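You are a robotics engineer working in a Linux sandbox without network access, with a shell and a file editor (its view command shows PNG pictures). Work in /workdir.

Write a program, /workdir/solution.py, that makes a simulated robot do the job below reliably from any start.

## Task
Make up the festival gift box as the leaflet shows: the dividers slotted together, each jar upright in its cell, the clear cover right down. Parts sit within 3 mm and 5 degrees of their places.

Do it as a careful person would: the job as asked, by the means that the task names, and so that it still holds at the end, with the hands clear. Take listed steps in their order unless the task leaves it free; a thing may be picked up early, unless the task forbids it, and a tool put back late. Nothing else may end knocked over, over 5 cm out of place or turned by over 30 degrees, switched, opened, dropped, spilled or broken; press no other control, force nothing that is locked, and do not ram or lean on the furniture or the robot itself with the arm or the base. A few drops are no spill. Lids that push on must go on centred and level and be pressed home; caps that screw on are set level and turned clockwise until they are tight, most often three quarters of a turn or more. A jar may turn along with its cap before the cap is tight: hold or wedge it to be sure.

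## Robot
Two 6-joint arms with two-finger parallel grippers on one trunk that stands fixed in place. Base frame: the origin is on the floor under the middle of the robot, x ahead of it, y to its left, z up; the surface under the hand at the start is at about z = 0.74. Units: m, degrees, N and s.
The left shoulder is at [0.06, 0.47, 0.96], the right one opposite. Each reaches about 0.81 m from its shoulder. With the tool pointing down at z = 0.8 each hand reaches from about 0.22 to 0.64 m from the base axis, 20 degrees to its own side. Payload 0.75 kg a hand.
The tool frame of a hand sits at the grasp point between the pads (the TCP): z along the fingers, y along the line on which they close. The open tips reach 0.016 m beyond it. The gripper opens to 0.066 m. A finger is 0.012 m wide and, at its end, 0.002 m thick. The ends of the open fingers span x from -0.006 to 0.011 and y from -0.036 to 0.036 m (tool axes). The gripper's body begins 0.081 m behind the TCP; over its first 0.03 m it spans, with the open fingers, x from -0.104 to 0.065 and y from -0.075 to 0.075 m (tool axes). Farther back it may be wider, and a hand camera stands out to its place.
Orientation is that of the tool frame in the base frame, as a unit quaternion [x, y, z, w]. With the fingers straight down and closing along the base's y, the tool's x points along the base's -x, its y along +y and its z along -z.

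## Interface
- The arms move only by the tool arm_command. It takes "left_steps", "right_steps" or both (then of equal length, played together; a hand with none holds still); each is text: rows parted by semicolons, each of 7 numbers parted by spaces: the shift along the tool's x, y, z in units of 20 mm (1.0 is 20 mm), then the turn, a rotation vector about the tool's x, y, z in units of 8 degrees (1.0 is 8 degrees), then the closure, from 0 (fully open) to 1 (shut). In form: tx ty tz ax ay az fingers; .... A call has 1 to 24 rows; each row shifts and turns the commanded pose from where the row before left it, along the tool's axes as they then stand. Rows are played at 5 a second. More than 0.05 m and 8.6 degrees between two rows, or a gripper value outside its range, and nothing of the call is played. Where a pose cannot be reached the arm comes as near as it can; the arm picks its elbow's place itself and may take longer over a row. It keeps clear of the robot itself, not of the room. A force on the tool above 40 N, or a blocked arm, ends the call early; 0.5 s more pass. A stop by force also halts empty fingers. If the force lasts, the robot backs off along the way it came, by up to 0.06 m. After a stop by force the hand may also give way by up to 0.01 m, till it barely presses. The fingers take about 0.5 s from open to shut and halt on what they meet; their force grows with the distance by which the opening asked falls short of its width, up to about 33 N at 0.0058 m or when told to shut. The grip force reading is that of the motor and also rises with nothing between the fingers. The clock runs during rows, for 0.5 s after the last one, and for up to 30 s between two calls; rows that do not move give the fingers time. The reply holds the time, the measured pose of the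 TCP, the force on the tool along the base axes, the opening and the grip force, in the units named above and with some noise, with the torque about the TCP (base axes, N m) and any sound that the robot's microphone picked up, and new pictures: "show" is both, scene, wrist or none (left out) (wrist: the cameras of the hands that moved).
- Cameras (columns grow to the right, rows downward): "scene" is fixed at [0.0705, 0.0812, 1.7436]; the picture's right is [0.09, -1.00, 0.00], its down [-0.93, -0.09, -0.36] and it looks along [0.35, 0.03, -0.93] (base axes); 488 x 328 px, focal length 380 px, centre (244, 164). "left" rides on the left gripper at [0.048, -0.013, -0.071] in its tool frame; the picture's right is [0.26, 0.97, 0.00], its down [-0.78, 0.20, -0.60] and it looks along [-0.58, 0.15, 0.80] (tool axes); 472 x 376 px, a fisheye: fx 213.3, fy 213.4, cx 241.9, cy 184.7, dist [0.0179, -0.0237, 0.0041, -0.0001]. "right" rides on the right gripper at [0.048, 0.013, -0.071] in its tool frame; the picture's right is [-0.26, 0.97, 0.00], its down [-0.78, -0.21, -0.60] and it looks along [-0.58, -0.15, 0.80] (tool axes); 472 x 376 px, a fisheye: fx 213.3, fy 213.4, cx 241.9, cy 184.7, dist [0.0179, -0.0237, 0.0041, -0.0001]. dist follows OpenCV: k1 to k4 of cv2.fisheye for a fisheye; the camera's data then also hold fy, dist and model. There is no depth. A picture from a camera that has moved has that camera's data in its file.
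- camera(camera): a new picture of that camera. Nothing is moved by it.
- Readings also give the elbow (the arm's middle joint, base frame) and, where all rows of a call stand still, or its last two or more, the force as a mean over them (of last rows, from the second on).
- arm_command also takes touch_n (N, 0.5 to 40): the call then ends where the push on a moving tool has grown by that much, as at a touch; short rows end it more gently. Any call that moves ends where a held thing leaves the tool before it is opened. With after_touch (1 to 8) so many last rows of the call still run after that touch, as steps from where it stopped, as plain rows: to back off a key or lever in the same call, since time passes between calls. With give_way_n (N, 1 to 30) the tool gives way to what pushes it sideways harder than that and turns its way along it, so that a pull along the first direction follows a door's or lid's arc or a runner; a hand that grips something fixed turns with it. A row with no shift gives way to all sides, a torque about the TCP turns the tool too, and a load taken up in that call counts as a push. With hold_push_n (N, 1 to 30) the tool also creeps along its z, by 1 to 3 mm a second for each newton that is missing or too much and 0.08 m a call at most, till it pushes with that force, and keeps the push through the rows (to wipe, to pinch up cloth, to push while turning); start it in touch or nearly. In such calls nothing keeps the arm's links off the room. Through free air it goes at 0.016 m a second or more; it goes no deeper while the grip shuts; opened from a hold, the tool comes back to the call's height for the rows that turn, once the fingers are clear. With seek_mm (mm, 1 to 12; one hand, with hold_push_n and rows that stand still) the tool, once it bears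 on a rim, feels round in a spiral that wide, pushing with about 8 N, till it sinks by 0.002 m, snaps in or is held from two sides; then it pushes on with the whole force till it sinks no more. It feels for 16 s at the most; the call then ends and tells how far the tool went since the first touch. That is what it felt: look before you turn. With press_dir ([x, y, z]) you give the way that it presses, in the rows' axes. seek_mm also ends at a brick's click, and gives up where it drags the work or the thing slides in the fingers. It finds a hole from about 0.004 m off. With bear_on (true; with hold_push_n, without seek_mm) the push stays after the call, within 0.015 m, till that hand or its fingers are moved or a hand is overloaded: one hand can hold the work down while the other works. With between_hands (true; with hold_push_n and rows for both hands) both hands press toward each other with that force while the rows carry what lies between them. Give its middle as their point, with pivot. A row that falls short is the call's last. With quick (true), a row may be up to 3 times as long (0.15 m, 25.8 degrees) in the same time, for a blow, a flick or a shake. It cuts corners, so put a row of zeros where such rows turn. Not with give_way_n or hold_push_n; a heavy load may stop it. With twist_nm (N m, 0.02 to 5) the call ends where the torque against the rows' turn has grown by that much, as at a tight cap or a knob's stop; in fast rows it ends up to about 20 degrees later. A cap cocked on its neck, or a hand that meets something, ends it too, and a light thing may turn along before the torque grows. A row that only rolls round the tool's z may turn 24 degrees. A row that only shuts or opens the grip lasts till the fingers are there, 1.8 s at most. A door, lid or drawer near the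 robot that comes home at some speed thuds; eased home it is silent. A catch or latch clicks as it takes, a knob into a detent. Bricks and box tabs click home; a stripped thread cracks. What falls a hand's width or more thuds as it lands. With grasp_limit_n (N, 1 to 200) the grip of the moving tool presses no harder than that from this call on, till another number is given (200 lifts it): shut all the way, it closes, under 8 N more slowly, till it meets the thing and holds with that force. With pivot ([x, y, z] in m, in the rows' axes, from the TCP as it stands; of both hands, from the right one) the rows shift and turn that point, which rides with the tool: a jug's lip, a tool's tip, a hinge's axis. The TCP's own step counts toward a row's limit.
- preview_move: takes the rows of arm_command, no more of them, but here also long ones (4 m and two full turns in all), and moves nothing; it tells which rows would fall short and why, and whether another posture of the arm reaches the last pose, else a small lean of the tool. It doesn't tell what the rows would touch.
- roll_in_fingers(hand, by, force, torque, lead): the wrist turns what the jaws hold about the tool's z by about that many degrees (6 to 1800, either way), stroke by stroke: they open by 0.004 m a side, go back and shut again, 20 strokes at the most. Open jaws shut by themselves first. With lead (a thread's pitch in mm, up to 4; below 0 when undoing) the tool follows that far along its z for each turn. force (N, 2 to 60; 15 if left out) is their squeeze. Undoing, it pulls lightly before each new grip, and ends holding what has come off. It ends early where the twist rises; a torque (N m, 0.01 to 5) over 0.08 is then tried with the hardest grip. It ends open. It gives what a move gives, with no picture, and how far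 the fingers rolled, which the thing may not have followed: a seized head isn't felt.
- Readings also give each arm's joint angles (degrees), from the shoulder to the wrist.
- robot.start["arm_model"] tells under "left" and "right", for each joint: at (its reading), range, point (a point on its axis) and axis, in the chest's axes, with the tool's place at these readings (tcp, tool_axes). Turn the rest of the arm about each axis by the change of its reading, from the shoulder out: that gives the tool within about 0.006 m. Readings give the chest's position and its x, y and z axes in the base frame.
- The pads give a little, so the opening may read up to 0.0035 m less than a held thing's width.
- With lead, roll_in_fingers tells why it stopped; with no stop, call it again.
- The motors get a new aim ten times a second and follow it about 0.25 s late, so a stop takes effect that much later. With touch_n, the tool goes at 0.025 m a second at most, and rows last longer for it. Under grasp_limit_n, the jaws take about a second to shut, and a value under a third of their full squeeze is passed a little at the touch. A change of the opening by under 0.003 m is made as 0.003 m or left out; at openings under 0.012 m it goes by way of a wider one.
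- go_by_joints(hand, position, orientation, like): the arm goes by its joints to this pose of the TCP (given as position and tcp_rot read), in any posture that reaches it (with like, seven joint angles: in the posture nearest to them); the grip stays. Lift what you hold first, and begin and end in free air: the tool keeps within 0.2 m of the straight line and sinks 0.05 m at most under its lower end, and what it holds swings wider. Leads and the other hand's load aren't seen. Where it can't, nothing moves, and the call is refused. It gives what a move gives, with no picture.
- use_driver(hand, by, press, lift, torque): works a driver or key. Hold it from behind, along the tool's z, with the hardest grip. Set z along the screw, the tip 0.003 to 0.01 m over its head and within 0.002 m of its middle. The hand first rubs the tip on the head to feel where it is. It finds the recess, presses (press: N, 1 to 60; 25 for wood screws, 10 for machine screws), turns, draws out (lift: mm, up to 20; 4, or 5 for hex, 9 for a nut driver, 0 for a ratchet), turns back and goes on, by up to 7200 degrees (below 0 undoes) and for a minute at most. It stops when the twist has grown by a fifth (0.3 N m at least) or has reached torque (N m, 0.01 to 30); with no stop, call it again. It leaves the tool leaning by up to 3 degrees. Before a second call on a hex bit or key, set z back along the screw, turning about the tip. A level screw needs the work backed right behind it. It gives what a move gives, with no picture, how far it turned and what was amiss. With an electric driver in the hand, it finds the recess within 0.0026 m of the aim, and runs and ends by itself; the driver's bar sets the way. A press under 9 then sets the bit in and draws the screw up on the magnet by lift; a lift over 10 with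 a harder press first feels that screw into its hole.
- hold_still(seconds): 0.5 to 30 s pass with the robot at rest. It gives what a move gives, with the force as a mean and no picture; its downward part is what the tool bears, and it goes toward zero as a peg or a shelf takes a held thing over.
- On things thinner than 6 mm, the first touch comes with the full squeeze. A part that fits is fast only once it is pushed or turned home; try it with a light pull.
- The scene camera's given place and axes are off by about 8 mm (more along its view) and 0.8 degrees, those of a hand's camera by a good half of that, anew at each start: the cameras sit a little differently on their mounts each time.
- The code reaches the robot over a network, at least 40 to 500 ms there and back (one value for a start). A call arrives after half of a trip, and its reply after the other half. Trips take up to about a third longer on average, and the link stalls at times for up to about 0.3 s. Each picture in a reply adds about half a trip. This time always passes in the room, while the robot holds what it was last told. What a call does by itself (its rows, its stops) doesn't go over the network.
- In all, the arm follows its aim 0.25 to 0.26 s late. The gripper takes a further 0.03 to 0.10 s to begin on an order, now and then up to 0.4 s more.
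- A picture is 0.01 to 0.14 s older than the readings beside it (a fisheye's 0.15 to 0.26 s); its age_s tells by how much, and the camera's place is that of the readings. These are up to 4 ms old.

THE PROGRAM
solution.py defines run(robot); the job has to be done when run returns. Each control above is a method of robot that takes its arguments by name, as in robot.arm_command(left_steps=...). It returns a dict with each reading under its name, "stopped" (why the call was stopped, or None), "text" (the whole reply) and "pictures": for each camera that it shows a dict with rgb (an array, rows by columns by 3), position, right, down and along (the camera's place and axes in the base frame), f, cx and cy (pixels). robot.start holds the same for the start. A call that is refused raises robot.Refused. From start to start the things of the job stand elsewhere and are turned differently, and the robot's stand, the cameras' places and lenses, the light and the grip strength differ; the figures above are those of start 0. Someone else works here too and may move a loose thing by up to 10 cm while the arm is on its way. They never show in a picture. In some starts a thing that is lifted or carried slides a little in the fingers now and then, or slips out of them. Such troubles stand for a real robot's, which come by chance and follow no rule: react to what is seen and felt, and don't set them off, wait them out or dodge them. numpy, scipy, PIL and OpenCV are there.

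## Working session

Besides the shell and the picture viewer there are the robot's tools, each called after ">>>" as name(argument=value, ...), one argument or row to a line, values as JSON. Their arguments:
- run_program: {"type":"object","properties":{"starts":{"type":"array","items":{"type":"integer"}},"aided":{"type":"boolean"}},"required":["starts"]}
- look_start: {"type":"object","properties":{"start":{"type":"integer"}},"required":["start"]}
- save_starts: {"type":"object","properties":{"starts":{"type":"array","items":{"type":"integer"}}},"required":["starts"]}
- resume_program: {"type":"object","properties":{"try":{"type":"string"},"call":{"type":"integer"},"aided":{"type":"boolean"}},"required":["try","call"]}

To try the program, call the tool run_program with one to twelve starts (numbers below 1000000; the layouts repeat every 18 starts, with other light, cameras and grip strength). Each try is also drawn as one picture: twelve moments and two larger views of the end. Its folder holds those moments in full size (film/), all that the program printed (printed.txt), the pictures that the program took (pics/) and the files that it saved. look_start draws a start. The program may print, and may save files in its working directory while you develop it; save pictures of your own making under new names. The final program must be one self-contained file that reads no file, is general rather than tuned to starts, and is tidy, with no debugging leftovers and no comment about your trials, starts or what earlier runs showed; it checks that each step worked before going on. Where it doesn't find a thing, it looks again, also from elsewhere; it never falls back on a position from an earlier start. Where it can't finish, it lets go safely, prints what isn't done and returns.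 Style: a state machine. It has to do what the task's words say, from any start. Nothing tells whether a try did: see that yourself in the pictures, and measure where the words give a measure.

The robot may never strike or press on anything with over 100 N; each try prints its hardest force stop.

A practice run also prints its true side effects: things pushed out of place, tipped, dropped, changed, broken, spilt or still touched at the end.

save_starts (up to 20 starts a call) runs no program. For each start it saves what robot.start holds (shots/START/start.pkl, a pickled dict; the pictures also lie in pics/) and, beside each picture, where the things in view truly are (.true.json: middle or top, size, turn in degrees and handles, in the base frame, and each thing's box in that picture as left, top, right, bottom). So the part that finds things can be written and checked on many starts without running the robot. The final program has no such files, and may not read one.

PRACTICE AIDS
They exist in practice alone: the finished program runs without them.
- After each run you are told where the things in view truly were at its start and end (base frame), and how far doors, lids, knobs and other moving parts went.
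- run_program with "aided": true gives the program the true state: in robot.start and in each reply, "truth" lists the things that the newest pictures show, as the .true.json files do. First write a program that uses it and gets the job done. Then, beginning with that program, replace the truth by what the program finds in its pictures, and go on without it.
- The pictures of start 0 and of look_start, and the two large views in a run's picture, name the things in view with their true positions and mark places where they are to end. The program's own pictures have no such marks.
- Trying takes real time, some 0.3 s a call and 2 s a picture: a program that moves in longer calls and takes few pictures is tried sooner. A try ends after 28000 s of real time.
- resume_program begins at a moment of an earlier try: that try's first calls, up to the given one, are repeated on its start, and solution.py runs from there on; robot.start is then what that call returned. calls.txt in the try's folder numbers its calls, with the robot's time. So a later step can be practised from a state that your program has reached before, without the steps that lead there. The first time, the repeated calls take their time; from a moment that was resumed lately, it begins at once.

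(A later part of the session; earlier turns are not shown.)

```bash
cd /workdir && ls && wc -l src/* && cat src/60_job.py
```

```text
a1.py
base0.py
build.py
c1.py
crop.py
dbg.py
dv.py
e1.py
f1.py
g1.pkl
g1.py
g2.pkl
g2.py
g3.py
g4.py
k1.py
k2.py
k3.py
k4.py
kin.py
lg.py
lib.py
m1.py
mont.py
only_div.py
ov.py
pics
runs
sheet.py
shots
skip.py
solution.py
src
start0
t1.py
t2.py
t3.py
t4.py
t5.py
v
vis0.py
   72 src/10_geometry.py
  316 src/20_view.py
   35 src/25_plan.py
  222 src/30_things.py
  216 src/40_arm.py
  108 src/50_scene.py
  582 src/60_job.py
 1551 total


# ---------------------------------------------------------------- the job

TRAVEL_Z = TABLE_Z + 135 * MM
PITCH = 2 * GROOVE_AT
DEPTH = RIM - FLOOR
PAD = np.array([3.0, 0.0, 0.0]) * MM
CELLS = ([("pink", (0, 0))] + [("orange", cell) for cell in ((0, -1), (1, 0), (-1, 0), (0, 1))]
         + [("blue", cell) for cell in ((1, -1), (-1, -1), (1, 1), (-1, 1))])
DIVIDER_GRIP = np.array([-PITCH, 0, HEIGHT]) * MM
BOW = UP * BOW_TOP * MM


def apart(a, b):
    """The level distance (mm) between two poses."""
    return np.linalg.norm(a[:2, 3] - b[:2, 3]) / MM


def rectangle(place, half):
    """Points round a level rectangle."""
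    t = np.linspace(-1, 1, 25)
    edges = np.vstack([np.c_[t, t * 0 + s] for s in (-1, 1)] + [np.c_[t * 0 + s, t] for s in (-1, 1)])
    return apply(place, np.c_[edges * half * MM, np.zeros(len(edges))])


def gap(place, points):
    """How far (mm) the points stay from the plinth of a box in that place."""
    return np.abs(apply(inv(place), points)[:, :2]).max(1).min() / MM - PLINTH


def between(a, b, share):
    return flat(*(a[:3, 3] + share * (b[:3, 3] - a[:3, 3])), yaw_of(a) + share * wrap(yaw_of(b) - yaw_of(a)))


def grasp(point, heading, lean, depth):
    """The tool's pose with the fingertips that many mm under a point, and the pads astride it."""
    rotation = hand_down(heading, lean)
    tips = rotation @ (PAD + [0, 0, 16 * MM])
    return pose(point - tips + rotation[:, 2] * depth * MM / np.cos(lean), rotation)


def divider_seat(number):
    """Where a divider belongs in the box: 0 and 1 with their slots up, 2 and 3 across them."""
    return flat(0, 0, 0, number // 2 * 90 * DEG) @ pose(np.array([0, GROOVE_AT * (1 - number % 2 * 2), FLOOR]) * MM)


def lid_seat(number):
    """Where a jar's lid belongs in the box, turned to a diagonal, where the fingers have room."""
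    return flat(*np.r_[np.array(CELLS[number][1]) * PITCH, FLOOR + JAR_HEIGHT] * MM, 45 * DEG)


COVER_SEAT = pose(UP * PLINTH_TOP * MM)


def rack_place(number):
    return flat(RACK[number] * MM, 0, BOARD_TOP * MM, 90 * DEG)


def by_corners(near, far):
    """A divider's pose in its seat's frame from its lower corners: near (along, aside, up), far (aside, up); mm."""
    rotation = rot(UP * (far[0] - near[1]) / LENGTH) @ rot([0, (near[2] - far[1]) / LENGTH, 0])
    return pose((np.array(near) - [LENGTH / 2, 0, 0]) * MM, rotation) @ pose((LENGTH / 2 * MM, 0, 0))


def shifts(t, points):
    """How far (mm) the pose shifts these points (mm)."""
    return apply(t, np.array(points) * MM) / MM - points


DIVIDER_CORNERS = [(-LENGTH / 2, 0, 0), (LENGTH / 2, 0, 0)]
JAR_ENDS = [(0, 0, 0), (0, 0, -JAR_HEIGHT)]
COVER_CORNERS = [(x, y, 0) for x in (-COVER_HALF, COVER_HALF) for y in (-COVER_HALF, COVER_HALF)]


class Load:
    """A part in a hand, with its model, its seat in the box, the covariance of its slips and the state that seats it.

    `held` is its pose in the tool's frame; a `watcher` is the other hand, looking on."""

    def __init__(self, arm, model, seat, slip, state, number=None, watcher=None):
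        self.arm, self.model, self.seat, self.slip, self.state = arm, model, seat, slip, state
        self.number, self.watcher = number, watcher
        self.held = self.origin = self.width = None


class Job:
    """Each state is a method that returns the next one, or raises Trouble."""

    def __init__(self, robot):
        self.robot = robot
        self.arms = self.left, self.right = Arm(robot, "left"), Arm(robot, "right")
        self.scene = Scene(self.arms, ["box", "board"])
        self.racked = dict.fromkeys(range(4))  # place in the rack: slots up?
        self.seated = []
        self.jars = []  # (paint, top of the lid) of the jars outside the box
        self.filled = {}  # cell: top of the lid in the box
        self.cover, self.covered = None, False
        self.box = self.load = None
        self.models = {}

    # ---- moving about

    def travel(self, arm, target, within=None):
        """Up, across and down to the target."""
        here, load = arm.tool(), self.load
        height = TRAVEL_Z + (25 * MM if load and load.arm is arm and isinstance(load.model, Cover) else 0)
        stops = [arm.within_reach(raised(t, (height - t[2, 3]) / MM)) for t in (here, target)
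                 if t[2, 3] < height - 8 * MM and apart(here, target) > 15] + [target]
        arm.reach(*stops, within=within) if within else arm.move(*stops)

    def other(self, arm):
        return self.left if arm is self.right else self.right

    def make_room(self, arm, *places):
        """Parks the other hand if it is near any of these places."""
        if min(apart(self.other(arm).tool(), place) for place in places) < 330:
            self.park(self.other(arm))

    def park(self, arm):
        position = np.array([0.27, 0.75 * arm.shoulder[1], 0.98])
        target = pose(position, hand_down(arm.azimuth(position)))
        if arm.miss(target) > 40:
            arm.opening = OPEN
            self.travel(arm, target)

    @staticmethod
    def vantage(arm, point, distance, turn, least=6, ahead=14):
        """The tool's pose that has the point that many mm from the camera and degrees ahead of the fingers."""
        for lean in np.arange(least * DEG, MOST_LEAN + 10 * DEG, 2 * DEG):
            rotation = hand_down(arm.azimuth(point) + turn * DEG, lean)
            ray = rotation @ [-np.sin(ahead * DEG), 0, np.cos(ahead * DEG)]
            target = pose(point - ray * distance * MM - rotation @ arm.mount[:3, 3], rotation)
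            target[2, 3] = max(target[2, 3], TRAVEL_Z - 5 * MM)
            if arm.stretch(target) < REACH:
                break
        return arm.within_reach(target)

    def look(self, arm, point, distance, turn=0.0):
        """A picture of the point from that many mm away, with the hand turned by that many degrees."""
        target = self.vantage(arm, point, distance, turn)
        self.make_room(arm, target)
        self.travel(arm, target)
        return arm.view()

    def post(self, arm):
        """Puts the idle hand where it sees the box from the side."""
        target = self.vantage(arm, raised(self.box, 25)[:3, 3], 330, 10 * np.sign(arm.shoulder[1]), 32, 22)
        if arm.miss(target) > 25:
            arm.opening = OPEN
            self.travel(arm, target)

    def nearer(self, point):
        return min(self.arms, key=lambda arm: np.linalg.norm(point - arm.shoulder))

    @staticmethod
    def lean_for(arm, places, point, height):
        """The lean with which a hand, headed along their x, reaches that point of these places and that much higher."""
        return max(3 * DEG, *(arm.lean_for(apply(t, point) + UP * height * MM, yaw_of(t)) for t in places))

    def divider_hand(self, source, seat):
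        """The lean and the arm that suit carrying a divider between these places, and the places as it faces them."""
        options = []
        for arm in self.arms:
            places = [arm.facing(source), arm.facing(seat)]
            options.append((self.lean_for(arm, places, DIVIDER_GRIP, 50), arm, places))
        return min(options, key=lambda option: option[0])

    # ---- seeing

    def model(self, blocks):
        key = repr(blocks)
        if key not in self.models:
            self.models[key] = Solid(blocks)
        return self.models[key]

    def contents(self):
        """Blocks without paint for what stands in the box."""
        blocks = []
        for number in self.seated:
            ends = np.array([(-LENGTH, -THICKNESS, 0), (LENGTH, THICKNESS, 2 * HEIGHT)]) / 2
            blocks.append((*(apply(divider_seat(number), ends * MM) / MM).round(2), ""))
        for number in self.filled:
            top = lid_seat(number)[:3, 3] / MM
            blocks += [(top - [a, b, JAR_HEIGHT], top + [a, b, 1], "") for a, b in ((23, 10), (10, 23), (19, 19))]
        return blocks

    def box_solid(self):
        return self.model(box_blocks() + self.contents())

    def see_box(self, view):
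        lids = [(CELLS[number][0], point) for number, point in self.filled.items()]
        place = self.scene.sight(view, "box", Packed(self.box_solid(), lids), search_box, 0.25)
        if place is not None:
            self.box = place = camera_of(view) @ place
        return place

    def see_board(self, view):
        place = self.scene.sight(view, "board", self.model(board_blocks(self.racked)), search_board, 0.4)
        return None if place is None else camera_of(view) @ place

    @staticmethod
    def fit(view, model, guess, covariance, least):
        """The fit of a thing that is about where it is guessed (in the camera's frame), or None."""
        fit = best_fit(view, model, guess, covariance, reaches_for(view, guess, covariance, 60), 4)
        note("see", view, fit)
        return fit if fit.share > least and fit.support > 12 else None

    def see(self, view, model, guess, covariance, least):
        fit = self.fit(view, model, inv(camera_of(view)) @ guess, covariance, least)
        return None if fit is None else camera_of(view) @ fit.pose

    def see_cover(self, view):
        guess = search_cover(view, camera_of(view), BOARD_TOP)
        cover = None if guess is None else self.see(view, Cover(), guess, spread(8, 8, 8, 3, 3, 4), 0.45)
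        self.cover = self.cover if cover is None else cover
        return cover

    def see_jars(self, view):
        for paint, point in search_lids(view, camera_of(view), TRAY_FLOOR + JAR_HEIGHT):
            if self.box is None or gap(self.box, point[None]) > 0:
                lid = self.see(view, Lid(paint), pose(point), spread(4, 4, 3, 1, 1, 0.1), 0.3)
                if lid is not None:
                    self.forget_jar(lid[:3, 3])
                    self.jars.append((paint, lid[:3, 3]))

    def forget_jar(self, point):
        self.jars = [jar for jar in self.jars if np.linalg.norm(jar[1] - point) > 35 * MM]

    def see_all(self, view):
        self.see_box(view)
        self.see_board(view)
        self.see_jars(view)
        self.see_cover(view)

    def search(self, what, found, near=None):
        """Looks from one place after another until found() holds."""
        points = ([] if near is None else [near]) + [np.array([0.44, y, TABLE_Z]) for y in (0.33, 0.08, -0.1, -0.28)]
        for turn in (0, 35, -35):
            for point in points:
                if found():
                    return
                self.see_all(self.look(self.nearer(point), point, 280, turn))
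        if not found():
            raise Trouble(f"cannot find {what}")

    # ---- handling

    def pick(self, load, place, hold, see, opening, force, widths):
        """Comes down on a thing in steps, with see(view, place) telling anew where it is, and grips it."""
        arm = load.arm
        self.make_room(arm, place, place if load.watcher else self.box)
        arm.opening = opening
        for height, within in ((70, 5), (28, 3), (0, 1.3)):
            target = raised(place @ hold, height)
            self.travel(arm, target, within) if height else arm.reach(target, within=within, step=12)
            place = see(arm.view(), place)
            if place is None or arm.miss(raised(place @ hold, height)) > 4 + height / 2:
                raise Trouble("a thing is not where it was")
        arm.grip(0, grasp_limit_n=force)
        note("grip", arm.width)
        if not widths[0] < arm.width < widths[1]:
            raise Trouble("the grip missed")
        load.origin, load.width, load.held = arm.tool(), arm.width, inv(arm.tool()) @ place
        load.held[1, 3] -= apply(load.held, hold[:3, 3])[1]
        self.load = load

    def goal(self, offset):
        """The tool's pose that brings the load to that offset from its seat."""
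        return self.box @ self.load.seat @ offset @ inv(self.load.held)

    def offset(self):
        return inv(self.box @ self.load.seat) @ self.load.arm.tool() @ self.load.held

    def watch(self):
        """Looks at the box and the load; returns the load's offset from its seat."""
        load = self.load
        views = [arm.view() for arm in (load.watcher, load.arm) if arm]
        boxes = [self.see_box(view) for view in views]
        if any(box is None for box in boxes):
            raise Trouble("the box is not where it was")
        tool, covariance = load.arm.tool(views[-1].q), load.slip
        for view, box in zip(views, boxes):
            box = inv(camera_of(view)) @ box
            to_camera = box @ inv(self.box) @ tool
            model = Screened(load.model, self.box_solid(), box) if load.watcher else load.model
            fit = self.fit(view, model, to_camera @ load.held, covariance, 0.4)
            if fit is None and view is views[0]:
                covariance = 9 * covariance
                fit = self.fit(view, model, to_camera @ load.held, covariance, 0.3)
            if fit is not None:
                load.held = inv(to_camera) @ fit.pose
                covariance = np.linalg.inv(np.linalg.inv(covariance) + fit.info)
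            elif view is views[0]:
                note("UNSEEN")
                break
        note("offset", to_six(self.offset()) / np.repeat([MM, DEG], 3), to_six(load.held)[:3] / MM)
        return self.offset()

    def hover(self, offset, within):
        """Brings the load to that offset from its seat, in free air."""
        arm = self.load.arm
        for _ in range(5):
            self.travel(arm, self.goal(offset), within)
            if self.load.watcher:
                self.post(self.load.watcher)
            self.watch()
            if arm.miss(self.goal(offset)) < 1.5 * within + 0.5:
                return
        raise Trouble("the part does not come to its place")

    def nudge(self, *offsets):
        """A slow move in which the load may touch; returns where it has got to."""
        self.load.arm.move(*map(self.goal, offsets), step=5, free=False)
        self.scene.loosen("box", 1)
        return self.watch()

    def release(self, opening):
        arm = self.load.arm
        arm.grip(opening)
        self.load = None
        self.scene.loosen("box", 1.5)
        arm.rise(45)
        arm.opening = OPEN
        return arm

    # ---- states

    def survey(self):
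        for arm in self.arms:
            view = arm.view(self.robot.start)
            self.scene.measure_fingers(view)
            self.see_all(view)
        self.search("the box and the board", lambda: len(self.scene.found) == 2)
        for arm, turns in ((self.right, (-30, 25)), (self.left, (40, -40))):
            if arm is self.right:
                self.see_all(self.look(arm, apply(self.scene.where("board"), [0.04, 0, 0.04]), 280, -15))
            elif self.jars:
                self.see_all(self.look(arm, np.mean([point for _, point in self.jars], 0), 260))
            for turn in turns:
                self.see_all(self.look(arm, self.scene.where("box")[:3, 3], 250, turn))
        self.search("the jars", lambda: len(self.jars) >= 8)
        return self.pull_box

    def strain(self, box):
        """The largest lean that the hands need for a box in that place."""
        board = self.scene.where("board")
        leans = [self.divider_hand(board @ rack_place(k), box @ divider_seat(k))[0] for k in range(4)]
        leans.append(self.lean_for(self.right, [self.right.facing(box @ flat(0, 0, 0, 45 * DEG), 90 * DEG)], BOW, 50) * 0.7)
        corner = self.left.facing(box @ lid_seat(5), 90 * DEG)
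        return max(*leans, self.lean_for(self.left, [corner], 0 * UP, 60))

    def work_place(self, box):
        """A free place on the table in which both hands reach the box well."""
        (x, y), size, angle = cv2.minAreaRect(np.float32([point[:2] / MM for _, point in self.jars]))
        tray = rectangle(flat(x * MM, y * MM, 0, angle * DEG), np.array(size) / 2 + TRAY_MARGIN)
        fixed = np.vstack([tray, rectangle(self.scene.where("board"), BOARD_HALF)])
        things = fixed if self.cover is None else np.vstack([fixed, rectangle(self.cover, COVER_HALF)])
        places = []
        for yaw in np.arange(-12, 31, 6) * DEG:
            nearest = fixed[:, 0].min() + PLINTH * MM * (abs(np.cos(yaw)) + abs(np.sin(yaw)))
            for x in nearest + np.array([0, 15, 30, 60]) * MM:
                places += [flat(x, y, TABLE_Z, yaw) for y in np.arange(-0.1, 0.25, 0.008)]
        places = [place for place in places if gap(place, things) > 12]
        places.sort(key=lambda t: self.strain(t) + (0.3 * apart(t, box) - 2 * min(gap(t, things), 30)) * MM)
        for place in places:
            if all(gap(between(box, place, share), things) > min(5, gap(box, things)) for share in (0.25, 0.5, 0.75)):
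                return place
        return box

    def pull_box(self):
        """Draws the box by its near wall to where the hands reach it well."""
        box = self.scene.where("box")
        goal = self.work_place(box)
        note("goal", xyy(goal), self.strain(goal) / DEG, self.strain(box) / DEG)
        if self.strain(box) < self.strain(goal) + 5 * DEG:
            return self.next_part
        wall = np.array([-(WALL_IN + WALL_OUT) / 2, 0, RIM]) * MM
        lean, arm, heading = min(((self.lean_for(arm, [t @ flat(*wall, heading) for t in (box, goal)], 0 * UP, 50),
                                   arm, heading) for arm, heading in zip(self.arms, (-90 * DEG, 90 * DEG))),
                                 key=lambda option: option[0])
        hold = grasp(wall, heading, lean, 15)
        self.pick(Load(arm, None, None, None, None), box, hold, lambda view, _: self.see_box(view), 30, 25, (5, 11))
        held, self.load = self.load.held, None
        arm.move(raised(goal @ inv(held), 1), step=10, free=False)
        arm.grip(30)
        self.scene.put("box", arm.tool() @ held, 10)
        arm.rise(40)
        arm.opening = OPEN
        if self.see_box(self.look(arm, self.scene.where("box")[:3, 3], 220)) is None:
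            raise Trouble("the box is not where it was drawn")
        return self.pull_box

    def next_part(self):
        self.box = self.scene.where("box")
        if len(self.seated) < 4:
            return self.fetch_divider
        if len(self.filled) < len(CELLS):
            return self.fetch_jar
        return self.finish if self.covered else self.fetch_cover

    def fetch_divider(self):
        number = len(self.seated)
        slots_up = number < 2
        rack = next((k for k, kind in self.racked.items() if kind in (None, slots_up)), None)
        if rack is None:
            raise Trouble("no divider of the right kind is left")
        board = self.scene.where("board")
        lean, arm, (place, seat) = self.divider_hand(board @ rack_place(rack), self.box @ divider_seat(number))
        on_board = inv(board) @ place

        def see(view, _):
            board = self.see_board(view)
            if board is not None and self.racked[rack] is None:
                gold, broken = top_edge(view, inv(camera_of(view)) @ board @ on_board)
                note("edge", gold, broken)
                self.racked[rack] = broken > 0.25
            return board @ on_board if board is not None and self.racked[rack] == slots_up else None

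        note("divider", arm.side, lean / DEG)
        load = Load(arm, self.model(divider_blocks(slots_up)), inv(self.box) @ seat,
                    spread(1.5, 0.3, 2, 0.5, 1.5, 0.3, about=DIVIDER_GRIP), self.seat_divider, number, self.other(arm))
        self.pick(load, place, grasp(DIVIDER_GRIP, 0, lean, 13), see, 20, 200, (1, 4.5))
        del self.racked[rack]
        self.scene.loosen("board", 3)
        arm.rise(22, free=False)
        return self.seat_divider

    def seat_divider(self):
        """Dips one lower corner into its groove, then the other, and lowers the divider."""
        arm = self.load.arm
        self.hover(by_corners((0, 0, DEPTH + 35), (0, DEPTH + 35)), 5)
        self.hover(by_corners((0.7, 0, DEPTH + 8), (0, DEPTH + 15)), 1.5)
        for end in (0, 1):
            for aside in (0, 0.7, -0.7, 1.4, -1.4):
                over, under = ([by_corners((0.7, aside, DEPTH + up), (aside, DEPTH + 9 + up)) for up in (3, -4)],
                               [by_corners((-0.4, 0, DEPTH - 6), (aside, DEPTH + up)) for up in (3, -5)])[end]
                arm.reach(self.goal(over), within=0.8, step=6, free=not end)
                if shifts(self.nudge(under), DIVIDER_CORNERS)[end, 2] < DEPTH - 1.8:
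                    break
            else:
                raise Trouble("the divider does not enter its groove")
        ring = np.array([(1, 0), (0, 1), (-1, 0), (0, -1), (1, 1), (-1, 1), (-1, -1), (1, -1), (0, 0)]) * 1.2
        for height in (HEIGHT / 2 + 3, HEIGHT / 2 - 6, -1.5):
            for attempt in range(6):
                now = self.offset()[:3, 3] / MM
                way = now[:2] + (ring if attempt > 1 else ring[-1:])
                offset = self.nudge(*(pose(np.r_[point, max(height, now[2] - 5 if attempt else 0, -1.5) - (height < 0)] * MM) for point in way))
                if shifts(offset, DIVIDER_CORNERS)[:, 2].max() < max(height + 3, 1.6):
                    break
            else:
                raise Trouble("the divider does not go down")
        load = self.load
        self.release(14)
        view = load.watcher.view()
        box = self.see_box(view)
        model = Screened(load.model, self.box_solid(), inv(camera_of(view)) @ self.box)
        place = self.see(view, model, self.box @ load.seat, spread(1, 0.5, 4, 1, 2, 0.3), 0.3)
        note("placed", None if place is None else shifts(inv(self.box @ load.seat) @ place, DIVIDER_CORNERS).ravel())
        self.seated.append(load.number)
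        return self.next_part

    def fetch_jar(self):
        number = next(k for k in range(len(CELLS)) if k not in self.filled)
        paint = CELLS[number][0]
        self.search(f"a jar with a {paint} lid", lambda: any(jar[0] == paint for jar in self.jars),
                    np.mean([point for _, point in self.jars], 0) if self.jars else None)
        seat = self.box @ lid_seat(number)
        point = min((jar[1] for jar in self.jars if jar[0] == paint), key=lambda point: apart(pose(point), seat))
        self.forget_jar(point)
        others = np.array([jar[1] for jar in self.jars] + [(9, 9, 9)])
        options = []
        for arm in self.arms:
            for turn in np.arange(-90, 91, 10) * DEG:
                places = [flat(*point, arm.azimuth(point) + turn), arm.facing(seat, 90 * DEG)]
                fingers = apply(places[0], np.array([(0, 36, 0), (0, -36, 0)]) * MM)
                room = np.linalg.norm((others[:, None] - fingers)[..., :2], axis=-1).min() / MM - JAR_RADIUS
                lean = self.lean_for(arm, places, 0 * UP, 60)
                cost = lean + 0.05 * abs(wrap(yaw_of(places[0]) - yaw_of(places[1]))) + max(0, 14 - room) * 3 * DEG
                options.append((cost, lean, arm, places))
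        _, lean, arm, (place, seat) = min(options, key=lambda option: option[0])

        def see(view, place):
            lid = self.see(view, Lid(paint), place, spread(5, 5, 3, 0.7, 0.7, 0.1), 0.3)
            if lid is None:
                self.see_jars(view)
            return lid if lid is None else flat(*lid[:3, 3], yaw_of(place))

        load = Load(arm, Lid(paint), inv(self.box) @ seat, spread(2, 0.6, 2, 0.6, 2, 0.1), self.seat_jar, number)
        self.pick(load, place, grasp(0 * UP, 0, lean, 18), see, 62, 22, (40, 47))
        arm.rise(15, free=False)
        return self.seat_jar

    def seat_jar(self):
        load = self.load
        self.hover(pose(UP * (JAR_HEIGHT + 14) * MM), 5)
        self.hover(pose(UP * (DEPTH + 6) * MM), 1.0)
        if self.nudge(pose(UP * (DEPTH - 12) * MM))[2, 3] > (DEPTH - 5) * MM:
            raise Trouble("the jar does not enter its cell")
        for _ in range(5):
            load.arm.reach(self.goal(pose(UP * 3 * MM)), within=0.9, step=8)
            off = shifts(self.nudge(pose(-UP * 0.7 * MM)), JAR_ENDS)
            if off[0, 2] < 1.3 and np.linalg.norm(off[:, :2], axis=1).max() < 1.4:
                break
        view = self.release(60).view()
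        self.see_box(view)
        lid = self.see(view, load.model, self.box @ load.seat, spread(2, 2, 1, 1, 1, 0.1), 0.3)
        self.filled[load.number] = load.seat[:3, 3] if lid is None else (inv(self.box) @ lid)[:3, 3]
        note("placed", (self.filled[load.number] - load.seat[:3, 3]) / MM)
        return self.next_part

    def fetch_cover(self):
        self.search("the cover", lambda: self.cover is not None, self.scene.where("board")[:3, 3])
        turn = flat(0, 0, 0, 45 * DEG)
        arm = self.nearer(self.cover[:3, 3])
        places = [arm.facing(t @ turn, 90 * DEG) for t in (self.cover, self.box @ COVER_SEAT)]
        lean = self.lean_for(arm, places, BOW, 70)
        place, seat = (t @ inv(turn) for t in places)
        self.cover = None

        def see(view, place):
            return self.see(view, Cover(), place, spread(6, 6, 4, 2, 2, 3), 0.45)

        load = Load(arm, Cover(), inv(self.box) @ seat, spread(2, 2, 3, 2, 2, 2), self.seat_cover)
        self.pick(load, place, grasp(BOW, 45 * DEG, lean, 19), see, OPEN, 200, (33, 45))
        arm.rise(40, free=False)
        return self.seat_cover

    def seat_cover(self):
        load = self.load
        self.hover(pose(UP * (JAR_HEIGHT + 25) * MM), 5)
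        self.hover(pose(UP * (RIM + 4) * MM), 0.9)
        for height in (RIM - 12, 8, -1.5):
            for _ in range(3):
                if shifts(self.nudge(pose(UP * height * MM)), COVER_CORNERS)[:, 2].max() < max(height + 4, 2):
                    break
            else:
                raise Trouble("the cover does not go down")
        view = self.release(OPEN).view()
        self.see_box(view)
        cover = self.see(view, load.model, self.box @ load.seat, spread(3, 3, 3, 2, 2, 2), 0.45)
        note("placed", shifts(inv(self.box @ load.seat) @ cover, COVER_CORNERS).ravel())
        self.covered = True
        return self.next_part

    def finish(self):
        for arm in self.arms:
            self.park(arm)

    def recover(self):
        """After a setback: goes on with the load if the hand still has it, else lets go and looks about."""
        load = self.load
        if load is not None and abs(load.arm.width - load.width) < 1 + 0.1 * load.width and load.arm.width > 1:
            load.arm.rise(max(10, (TRAVEL_Z - load.arm.tool()[2, 3]) / MM), free=False)
            return load.state
        self.load = None
        for arm in self.arms:
            if arm.tool()[2, 3] < 0.905:
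                point = arm.tool()[:3, 3] * [1, 1, 0] + UP * TABLE_Z
                arm.grip(max(arm.opening, min(arm.width + 12, OPEN)))
                arm.rise(40, free=False)
                arm.opening = OPEN
                self.see_all(self.look(arm, point, 260))
        if load is not None:
            note("DROPPED")
            for turn in (40, -40):
                self.see_all(self.look(load.arm, point, 220, turn))
            return None
        return self.next_part if self.seated else self.pull_box


def run(robot):
    job = Job(robot)
    state, setbacks = job.survey, 0
    while state and setbacks < 12:
        note("state", state.__name__)
        try:
            state = state()
        except (Trouble, robot.Refused) as trouble:
            print("Setback:", trouble)
            note("TROUBLE", str(trouble))
            state, setbacks = job.recover, setbacks + 1
```

```bash
cd /workdir && cat src/40_arm.py src/50_scene.py
```

```text
# ---------------------------------------------------------------- the arms

OPEN = 66.0
REACH, WRIST, MOST_LEAN = 0.580, 0.2, 42 * DEG
ROW = np.repeat([20 * MM, 8 * DEG], 3)
JOINTS = [0, 1, 3, 4, 5, 6]
MASSES = np.array([0.8, 0.9, 0.9])
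DEAD_BAND = np.array([0.17, 1.15, 0.48, 0.14, 0.19, 0.28]) * DEG


class Trouble(Exception):
    """A step did not work."""


class Arm:
    """One arm: its kinematics, its readings, and moves that make up for the joints' friction.

    `errors` (joint offsets, sag under load, camera mount) turn read poses into true ones; the Scene learns them."""

    ERROR_SIGMAS = np.r_[np.array([1.0, 1.0, 1.0, 2.5, 2.5, 2.5]) * DEG, np.array([0.1, 0.1, 0.3]) * DEG,
                         np.array([4, 4, 7]) * MM, np.full(3, 0.5 * DEG)]

    def __init__(self, robot, side):
        self.robot, self.side = robot, side
        start, model = robot.start, robot.start["arm_model"][side]
        chest = pose(start["chest position"], np.array(start["chest axes"]).T)
        self.zero = np.radians(model["at"])[JOINTS]
        self.limits = np.radians(model["range"])[JOINTS]
        self.points = apply(chest, np.array(model["point"])[JOINTS])
        self.axes = unit(np.array(model["axis"])[JOINTS] @ chest[:3, :3].T)
        self.tip = chest @ pose(model["tcp"], Rotation.from_matrix(np.array(model["tool_axes"]).T).as_matrix())
        self.shoulder = self.points[1]
        self.errors = np.zeros(len(self.ERROR_SIGMAS))
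        self.white = None
        view = View(start["pictures"][side])
        self.mount = inv(self.read_pose(start)) @ view.read_pose
        self.take(start)
        self.command, self.opening = self.read_pose(start), OPEN
        # Per joint: where the dead band of (command - angle) is centred, its half width, and their covariance.
        self.band = np.c_[np.zeros(6), DEAD_BAND]
        self.band_cov = np.array([np.diag([0.4 * DEG, 0.3 * width]) ** 2 for width in DEAD_BAND])

    # ---- kinematics

    def chain(self, q):
        """The tool's pose, its Jacobian and the joints' gravity torques."""
        turn, shift, axes, points = np.eye(3), np.zeros(3), [], []
        for axis, point, angle in zip(self.axes, self.points, q - self.zero):
            axes.append(turn @ axis)
            points.append(turn @ point + shift)
            turn = turn @ rot(axis * angle)
            shift = points[-1] - turn @ point
        tool, axes, points = pose(shift, turn) @ self.tip, np.array(axes), np.array(points)
        centres = (points[[1, 2, 4]] + [points[2], points[4], tool[:3, 3]]) / 2
        levers = centres[None] - points[:, None]
        moments = (axes[:, 1, None] * levers[..., 0] - axes[:, 0, None] * levers[..., 1]) * 9.81 * MASSES
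        torques = (moments * (np.arange(6)[:, None] < [2, 4, 6])).sum(1)
        return tool, np.vstack([np.cross(axes, tool[:3, 3] - points).T, axes.T]), torques

    def solve(self, target, q):
        scale = np.repeat([1, 0.2], 3)
        for _ in range(40):
            tool, jacobian, _ = self.chain(q)
            error = np.r_[target[:3, 3] - tool[:3, 3], rotvec(target[:3, :3] @ tool[:3, :3].T)] * scale
            if np.linalg.norm(error) < 1e-6:
                return q
            jacobian = jacobian * scale[:, None]
            step = np.linalg.solve(jacobian.T @ jacobian + 1e-6 * np.eye(6), jacobian.T @ error)
            q = q + step * min(1, 0.3 / np.abs(step).max())
        raise Trouble(f"the {self.side} arm cannot reach there")

    def bend(self, q, errors):
        """True less read joint angles."""
        bend = errors[:6].copy()
        bend[[1, 2, 4]] += errors[6:9] * self.chain(q)[2][[1, 2, 4]]
        return bend

    def tool(self, q=None, errors=None):
        q, errors = self.q if q is None else q, self.errors if errors is None else errors
        return self.chain(q + self.bend(q, errors))[0]

    def lens(self, errors=None):
        """The camera's pose in the tool's frame."""
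        return self.mount @ to_pose((self.errors if errors is None else errors)[9:])

    def joints_for(self, target, q):
        """The readings at which the tool is truly at the target."""
        true = self.solve(target, q + self.bend(q, self.errors))
        q = true - self.bend(true, self.errors)
        if ((q < self.limits[:, 0]) | (q > self.limits[:, 1])).any():
            raise Trouble(f"the {self.side} arm's joints cannot go there")
        return q

    def stretch(self, target):
        return np.linalg.norm(apply(target, [0, 0, -WRIST]) - self.shoulder)

    def azimuth(self, position):
        return np.arctan2(position[1] - self.shoulder[1], position[0] - self.shoulder[0])

    def lean_for(self, position, heading):
        """The least lean with which the hand reaches the position; beyond MOST_LEAN if none does."""
        leans, offset = np.arange(0, MOST_LEAN, DEG), position - self.shoulder
        ahead = offset[0] * np.cos(heading) + offset[1] * np.sin(heading)
        stretches = np.sqrt(offset @ offset + WRIST ** 2 + 2 * WRIST * (np.cos(leans) * offset[2] - np.sin(leans) * ahead))
        if stretches.min() > REACH:
            return MOST_LEAN + (stretches.min() - REACH) / WRIST
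        return leans[np.argmax(stretches <= REACH)]

    def facing(self, place, period=np.pi):
        """The place, turned by a multiple of the period so that its x points away from the shoulder."""
        off = yaw_of(place) - self.azimuth(place[:3, 3])
        return place @ flat(0, 0, 0, wrap(off, period) - off)

    # ---- readings

    def read_pose(self, reply):
        return pose(reply[self.side + "_position"], Rotation.from_quat(reply[self.side + "_tcp_rot"]).as_matrix())

    def take(self, reply):
        self.q = self.solve(self.read_pose(reply), np.radians(reply[self.side + "_joint angles"])[JOINTS])
        self.width = reply[self.side + "_gripper_width"] / MM
        self.stopped = reply.get("stopped")

    def view(self, reply=None):
        """A new picture from the hand's camera, or the one in the reply."""
        reply = reply or self.robot.camera(camera=self.side)
        view = View(reply["pictures"][self.side], self.white)
        view.arm, view.q, view.opening = self, self.solve(view.read_pose @ inv(self.mount), self.q), self.width
        self.white = view.white
        return view

    # ---- moves

    def slack(self, q, direction):
        """What the command must lead the joints by to move them in these directions (-1 to 1)."""
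        extra = np.array([0, 0.16 * DEG * (self.chain(q)[2][1] - 8), 0, 0, 0, 0])
        return self.band[:, 0] - extra + direction * np.maximum(self.band[:, 1] + extra, 0)

    def learn(self, direction, shortfall):
        """A Kalman step for each joint's dead band."""
        for j in np.nonzero(np.abs(direction) > 0.99)[0]:
            h = np.array([1.0, direction[j]])
            gain = self.band_cov[j] @ h / (h @ self.band_cov[j] @ h + (0.12 * DEG) ** 2)
            self.band[j] += gain * np.clip(shortfall[j], -2 * DEG, 2 * DEG)
            self.band_cov[j] -= np.outer(gain, h @ self.band_cov[j])

    def play(self, commands, **options):
        """Sends joint commands as rows."""
        rows, command = [], self.command
        for q in commands:
            row = to_six(inv(command) @ self.chain(q)[0]) / ROW
            if max(np.linalg.norm(row[:3]) / 2.4, np.linalg.norm(row[3:])) > 1:
                rows.append(row / 2)
                command = command @ to_pose(row / 2 * ROW)
                row = to_six(inv(command) @ self.chain(q)[0]) / ROW
            rows.append(row)
            command = command @ to_pose(row * ROW)
        for first in range(0, len(rows), 24):
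            part = np.round(rows[first:first + 24], 5)
            text = "; ".join(" ".join(f"{value:.5f}" for value in (*row, 1 - self.opening / OPEN)) for row in part)
            reply = self.robot.arm_command(**{self.side + "_steps": text}, **options)
            self.take(reply)
            for row in part:
                self.command = self.command @ to_pose(row * ROW)
            if self.stopped:
                self.command = self.read_pose(reply)
                self.band_cov[:, 0, 0] += DEAD_BAND ** 2
                raise Trouble(f"the {self.side} arm was stopped: {self.stopped}")

    def move(self, *targets, step=30.0, free=True):
        """Straight through true poses, at most `step` mm a row. In free air the arm learns its friction."""
        path, directions, start = [self.q], [], self.tool()
        for target in targets:
            shift, turn = target[:3, 3] - start[:3, 3], rotvec(start[:3, :3].T @ target[:3, :3])
            count = int(np.ceil(1.5 * max(np.linalg.norm(shift) / (step * MM),
                                          np.linalg.norm(turn) / (min(step / 4, 6.5) * DEG), 0.1)))
            shares = np.linspace(0, 1, count + 1)
            shares = shares * shares * (3 - 2 * shares)
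            for share, part in zip(shares[1:], np.diff(shares)):
                path.append(self.joints_for(pose(start[:3, 3] + shift * share, start[:3, :3] @ rot(turn * share)),
                                            path[-1]))
                directions.append(np.clip((path[-1] - path[-2]) / part / (0.07 * DEG), -1, 1))
            start = target
        commands = [q + self.slack(q, direction) for q, direction in zip(path, [0.8 * directions[0]] + directions)]
        self.band_cov[:, 0, 0] += (0.03 * DEG) ** 2 + (0.008 * np.abs(np.diff(path, axis=0)).sum()) ** 2 / 4
        self.band_cov[:, 1, 1] += (0.02 * DEAD_BAND) ** 2
        self.play(commands + [commands[-1]] * 2 + [path[-1] + self.slack(path[-1], 0)])
        if free:
            self.learn(directions[-1], path[-1] - self.q)

    def miss(self, target):
        """How far (mm) the tool, or what lies within a hand's width of it, is off the target; height counts less."""
        tool = self.tool()
        shift, turn = tool[:3, 3] - target[:3, 3], rotvec(tool[:3, :3] @ target[:3, :3].T)
        return np.linalg.norm(np.r_[shift * [1, 1, 0.3], 0.06 * turn]) / MM

    def reach(self, *targets, within=1.0, step=30.0, free=True):
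        self.move(*targets, step=step, free=free)
        for _ in range(4 if free else 2):
            if self.miss(targets[-1]) < within:
                break
            self.move(targets[-1], step=10, free=free)

    def within_reach(self, target):
        """The pose, drawn towards the shoulder if the arm is too short for it."""
        inward = unit((self.shoulder - target[:3, 3]) * [1, 1, 0])
        return pose(inward * max(0, self.stretch(target) - REACH - 12 * MM)) @ target

    def rise(self, height, free=True):
        self.move(self.within_reach(raised(self.tool(), height)), step=14, free=free)

    def grip(self, opening, **options):
        self.opening = opening
        self.play([self.q + self.slack(self.q, 0)] * 4, **options)


# ---------------------------------------------------------------- what is known of the scene

def camera_of(view, errors=None):
    return view.arm.tool(view.q, errors) @ view.arm.lens(errors)


def reaches_for(view, guess, covariance, size):
    """Shrinking search widths (pixels) for a model of that size (mm) with that uncertainty."""
    sigmas = np.sqrt(np.diag(covariance))
    doubt = (sigmas[:3].max() + 0.5 * size * MM * sigmas[3:].max()) * view.focal[0] / np.linalg.norm(guess[:3, 3])
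    return [reach for reach in (30, 24, 18, 12, 8, 5) if reach < 2.5 * doubt] + [4, 3, 2, 2]


class Scene:
    """One Kalman filter for the errors of both arms and the level poses of the landmarks."""

    SLOP = spread(0.6, 0.6, 0.6, 0.2, 0.2, 0.2)

    def __init__(self, arms, landmarks):
        count = len(Arm.ERROR_SIGMAS)
        self.slots = {arm: np.arange(count) + k * count for k, arm in enumerate(arms)}
        self.slots.update({name: np.arange(3) + len(arms) * count + 3 * k for k, name in enumerate(landmarks)})
        self.state = np.zeros(len(arms) * count + 3 * len(landmarks))
        self.cov = np.diag(np.r_[np.tile(Arm.ERROR_SIGMAS, len(arms)), np.ones(3 * len(landmarks))] ** 2)
        self.found = set()

    def where(self, name, state=None):
        x, y, yaw = (self.state if state is None else state)[self.slots[name]]
        return flat(x, y, TABLE_Z, yaw)

    def put(self, name, place, doubt=15.0):
        """Starts a landmark anew, within about that many mm."""
        slot = self.slots[name]
        self.state[slot] = place[0, 3], place[1, 3], yaw_of(place)
        self.cov[slot], self.cov[:, slot] = 0, 0
        self.found.add(name)
        self.loosen(name, doubt)

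    def loosen(self, name, doubt):
        """The landmark may have been nudged by about that many mm."""
        slot = self.slots[name]
        self.cov[slot, slot] += (doubt * MM * np.array([1, 1, 5])) ** 2

    def slopes(self, predict, slots, state):
        back, out = inv(predict(state)), np.zeros((6, len(state)))
        for k in slots:
            out[:, k] = to_six(back @ predict(state + 1e-6 * (np.arange(len(state)) == k))) / 1e-6
        return out

    def absorb(self, arm, predict, slots, fit):
        noise = np.linalg.inv(fit.info + 1e-3 * np.eye(6)) + self.SLOP
        state = self.state
        for _ in range(2):
            h = self.slopes(predict, slots, state)
            gain = self.cov @ h.T @ np.linalg.inv(h @ self.cov @ h.T + noise)
            state = self.state + gain @ (to_six(inv(predict(state)) @ fit.pose) + h @ (state - self.state))
        self.state, self.cov = state, self.cov - gain @ h @ self.cov
        self.cov = (self.cov + self.cov.T) / 2
        self.cov[self.slots[arm], self.slots[arm]] += (0.015 * Arm.ERROR_SIGMAS) ** 2 * (np.arange(15) < 6)
        for each in self.slots:
            if isinstance(each, Arm):
                each.errors = self.state[self.slots[each]]

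    def fit(self, view, model, predict, slots, size, tries):
        """Fits the model where it is predicted."""
        h = self.slopes(predict, slots, self.state)
        guess, covariance = predict(self.state), h @ self.cov @ h.T + 4 * self.SLOP
        reaches = reaches_for(view, guess, covariance, size)
        fit = best_fit(view, model, guess, covariance, reaches, tries if len(reaches) > 5 else 1)
        note("measure", view, fit)
        return fit

    def measure_fingers(self, view):
        slot = self.slots[view.arm]

        def predict(state):
            return inv(view.arm.lens(state[slot]))

        fit = self.fit(view, Fingers(view.opening), predict, slot[9:], 30, 3)
        if fit.share > 0.6:
            self.absorb(view.arm, predict, slot[9:], fit)

    def sight(self, view, name, model, finder, least):
        """The landmark's pose in the camera's frame, or None. It is searched for if it fits badly where it was."""
        slots = np.r_[self.slots[view.arm], self.slots[name]]

        def predict(state):
            return inv(camera_of(view, state[self.slots[view.arm]])) @ self.where(name, state)

        def sound(fit, share):
            return fit is not None and fit.share > share and fit.support > 50 and fit.surprise < 40

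        fit = self.fit(view, model, predict, slots, 100, 4) if name in self.found else None
        place = None if sound(fit, 0.55) else finder(view, camera_of(view), self.where(name) if fit else None)
        if place is not None:
            kept = self.state.copy(), self.cov.copy(), set(self.found)
            self.put(name, place)
            other = self.fit(view, model, predict, slots, 100, 4)
            if sound(other, least + 0.1) and (not sound(fit, least) or other.support > 1.2 * fit.support):
                fit = other
            else:
                self.state, self.cov, self.found = kept
        if not sound(fit, least):
            return None
        self.absorb(view.arm, predict, slots, fit)
        return fit.pose
```

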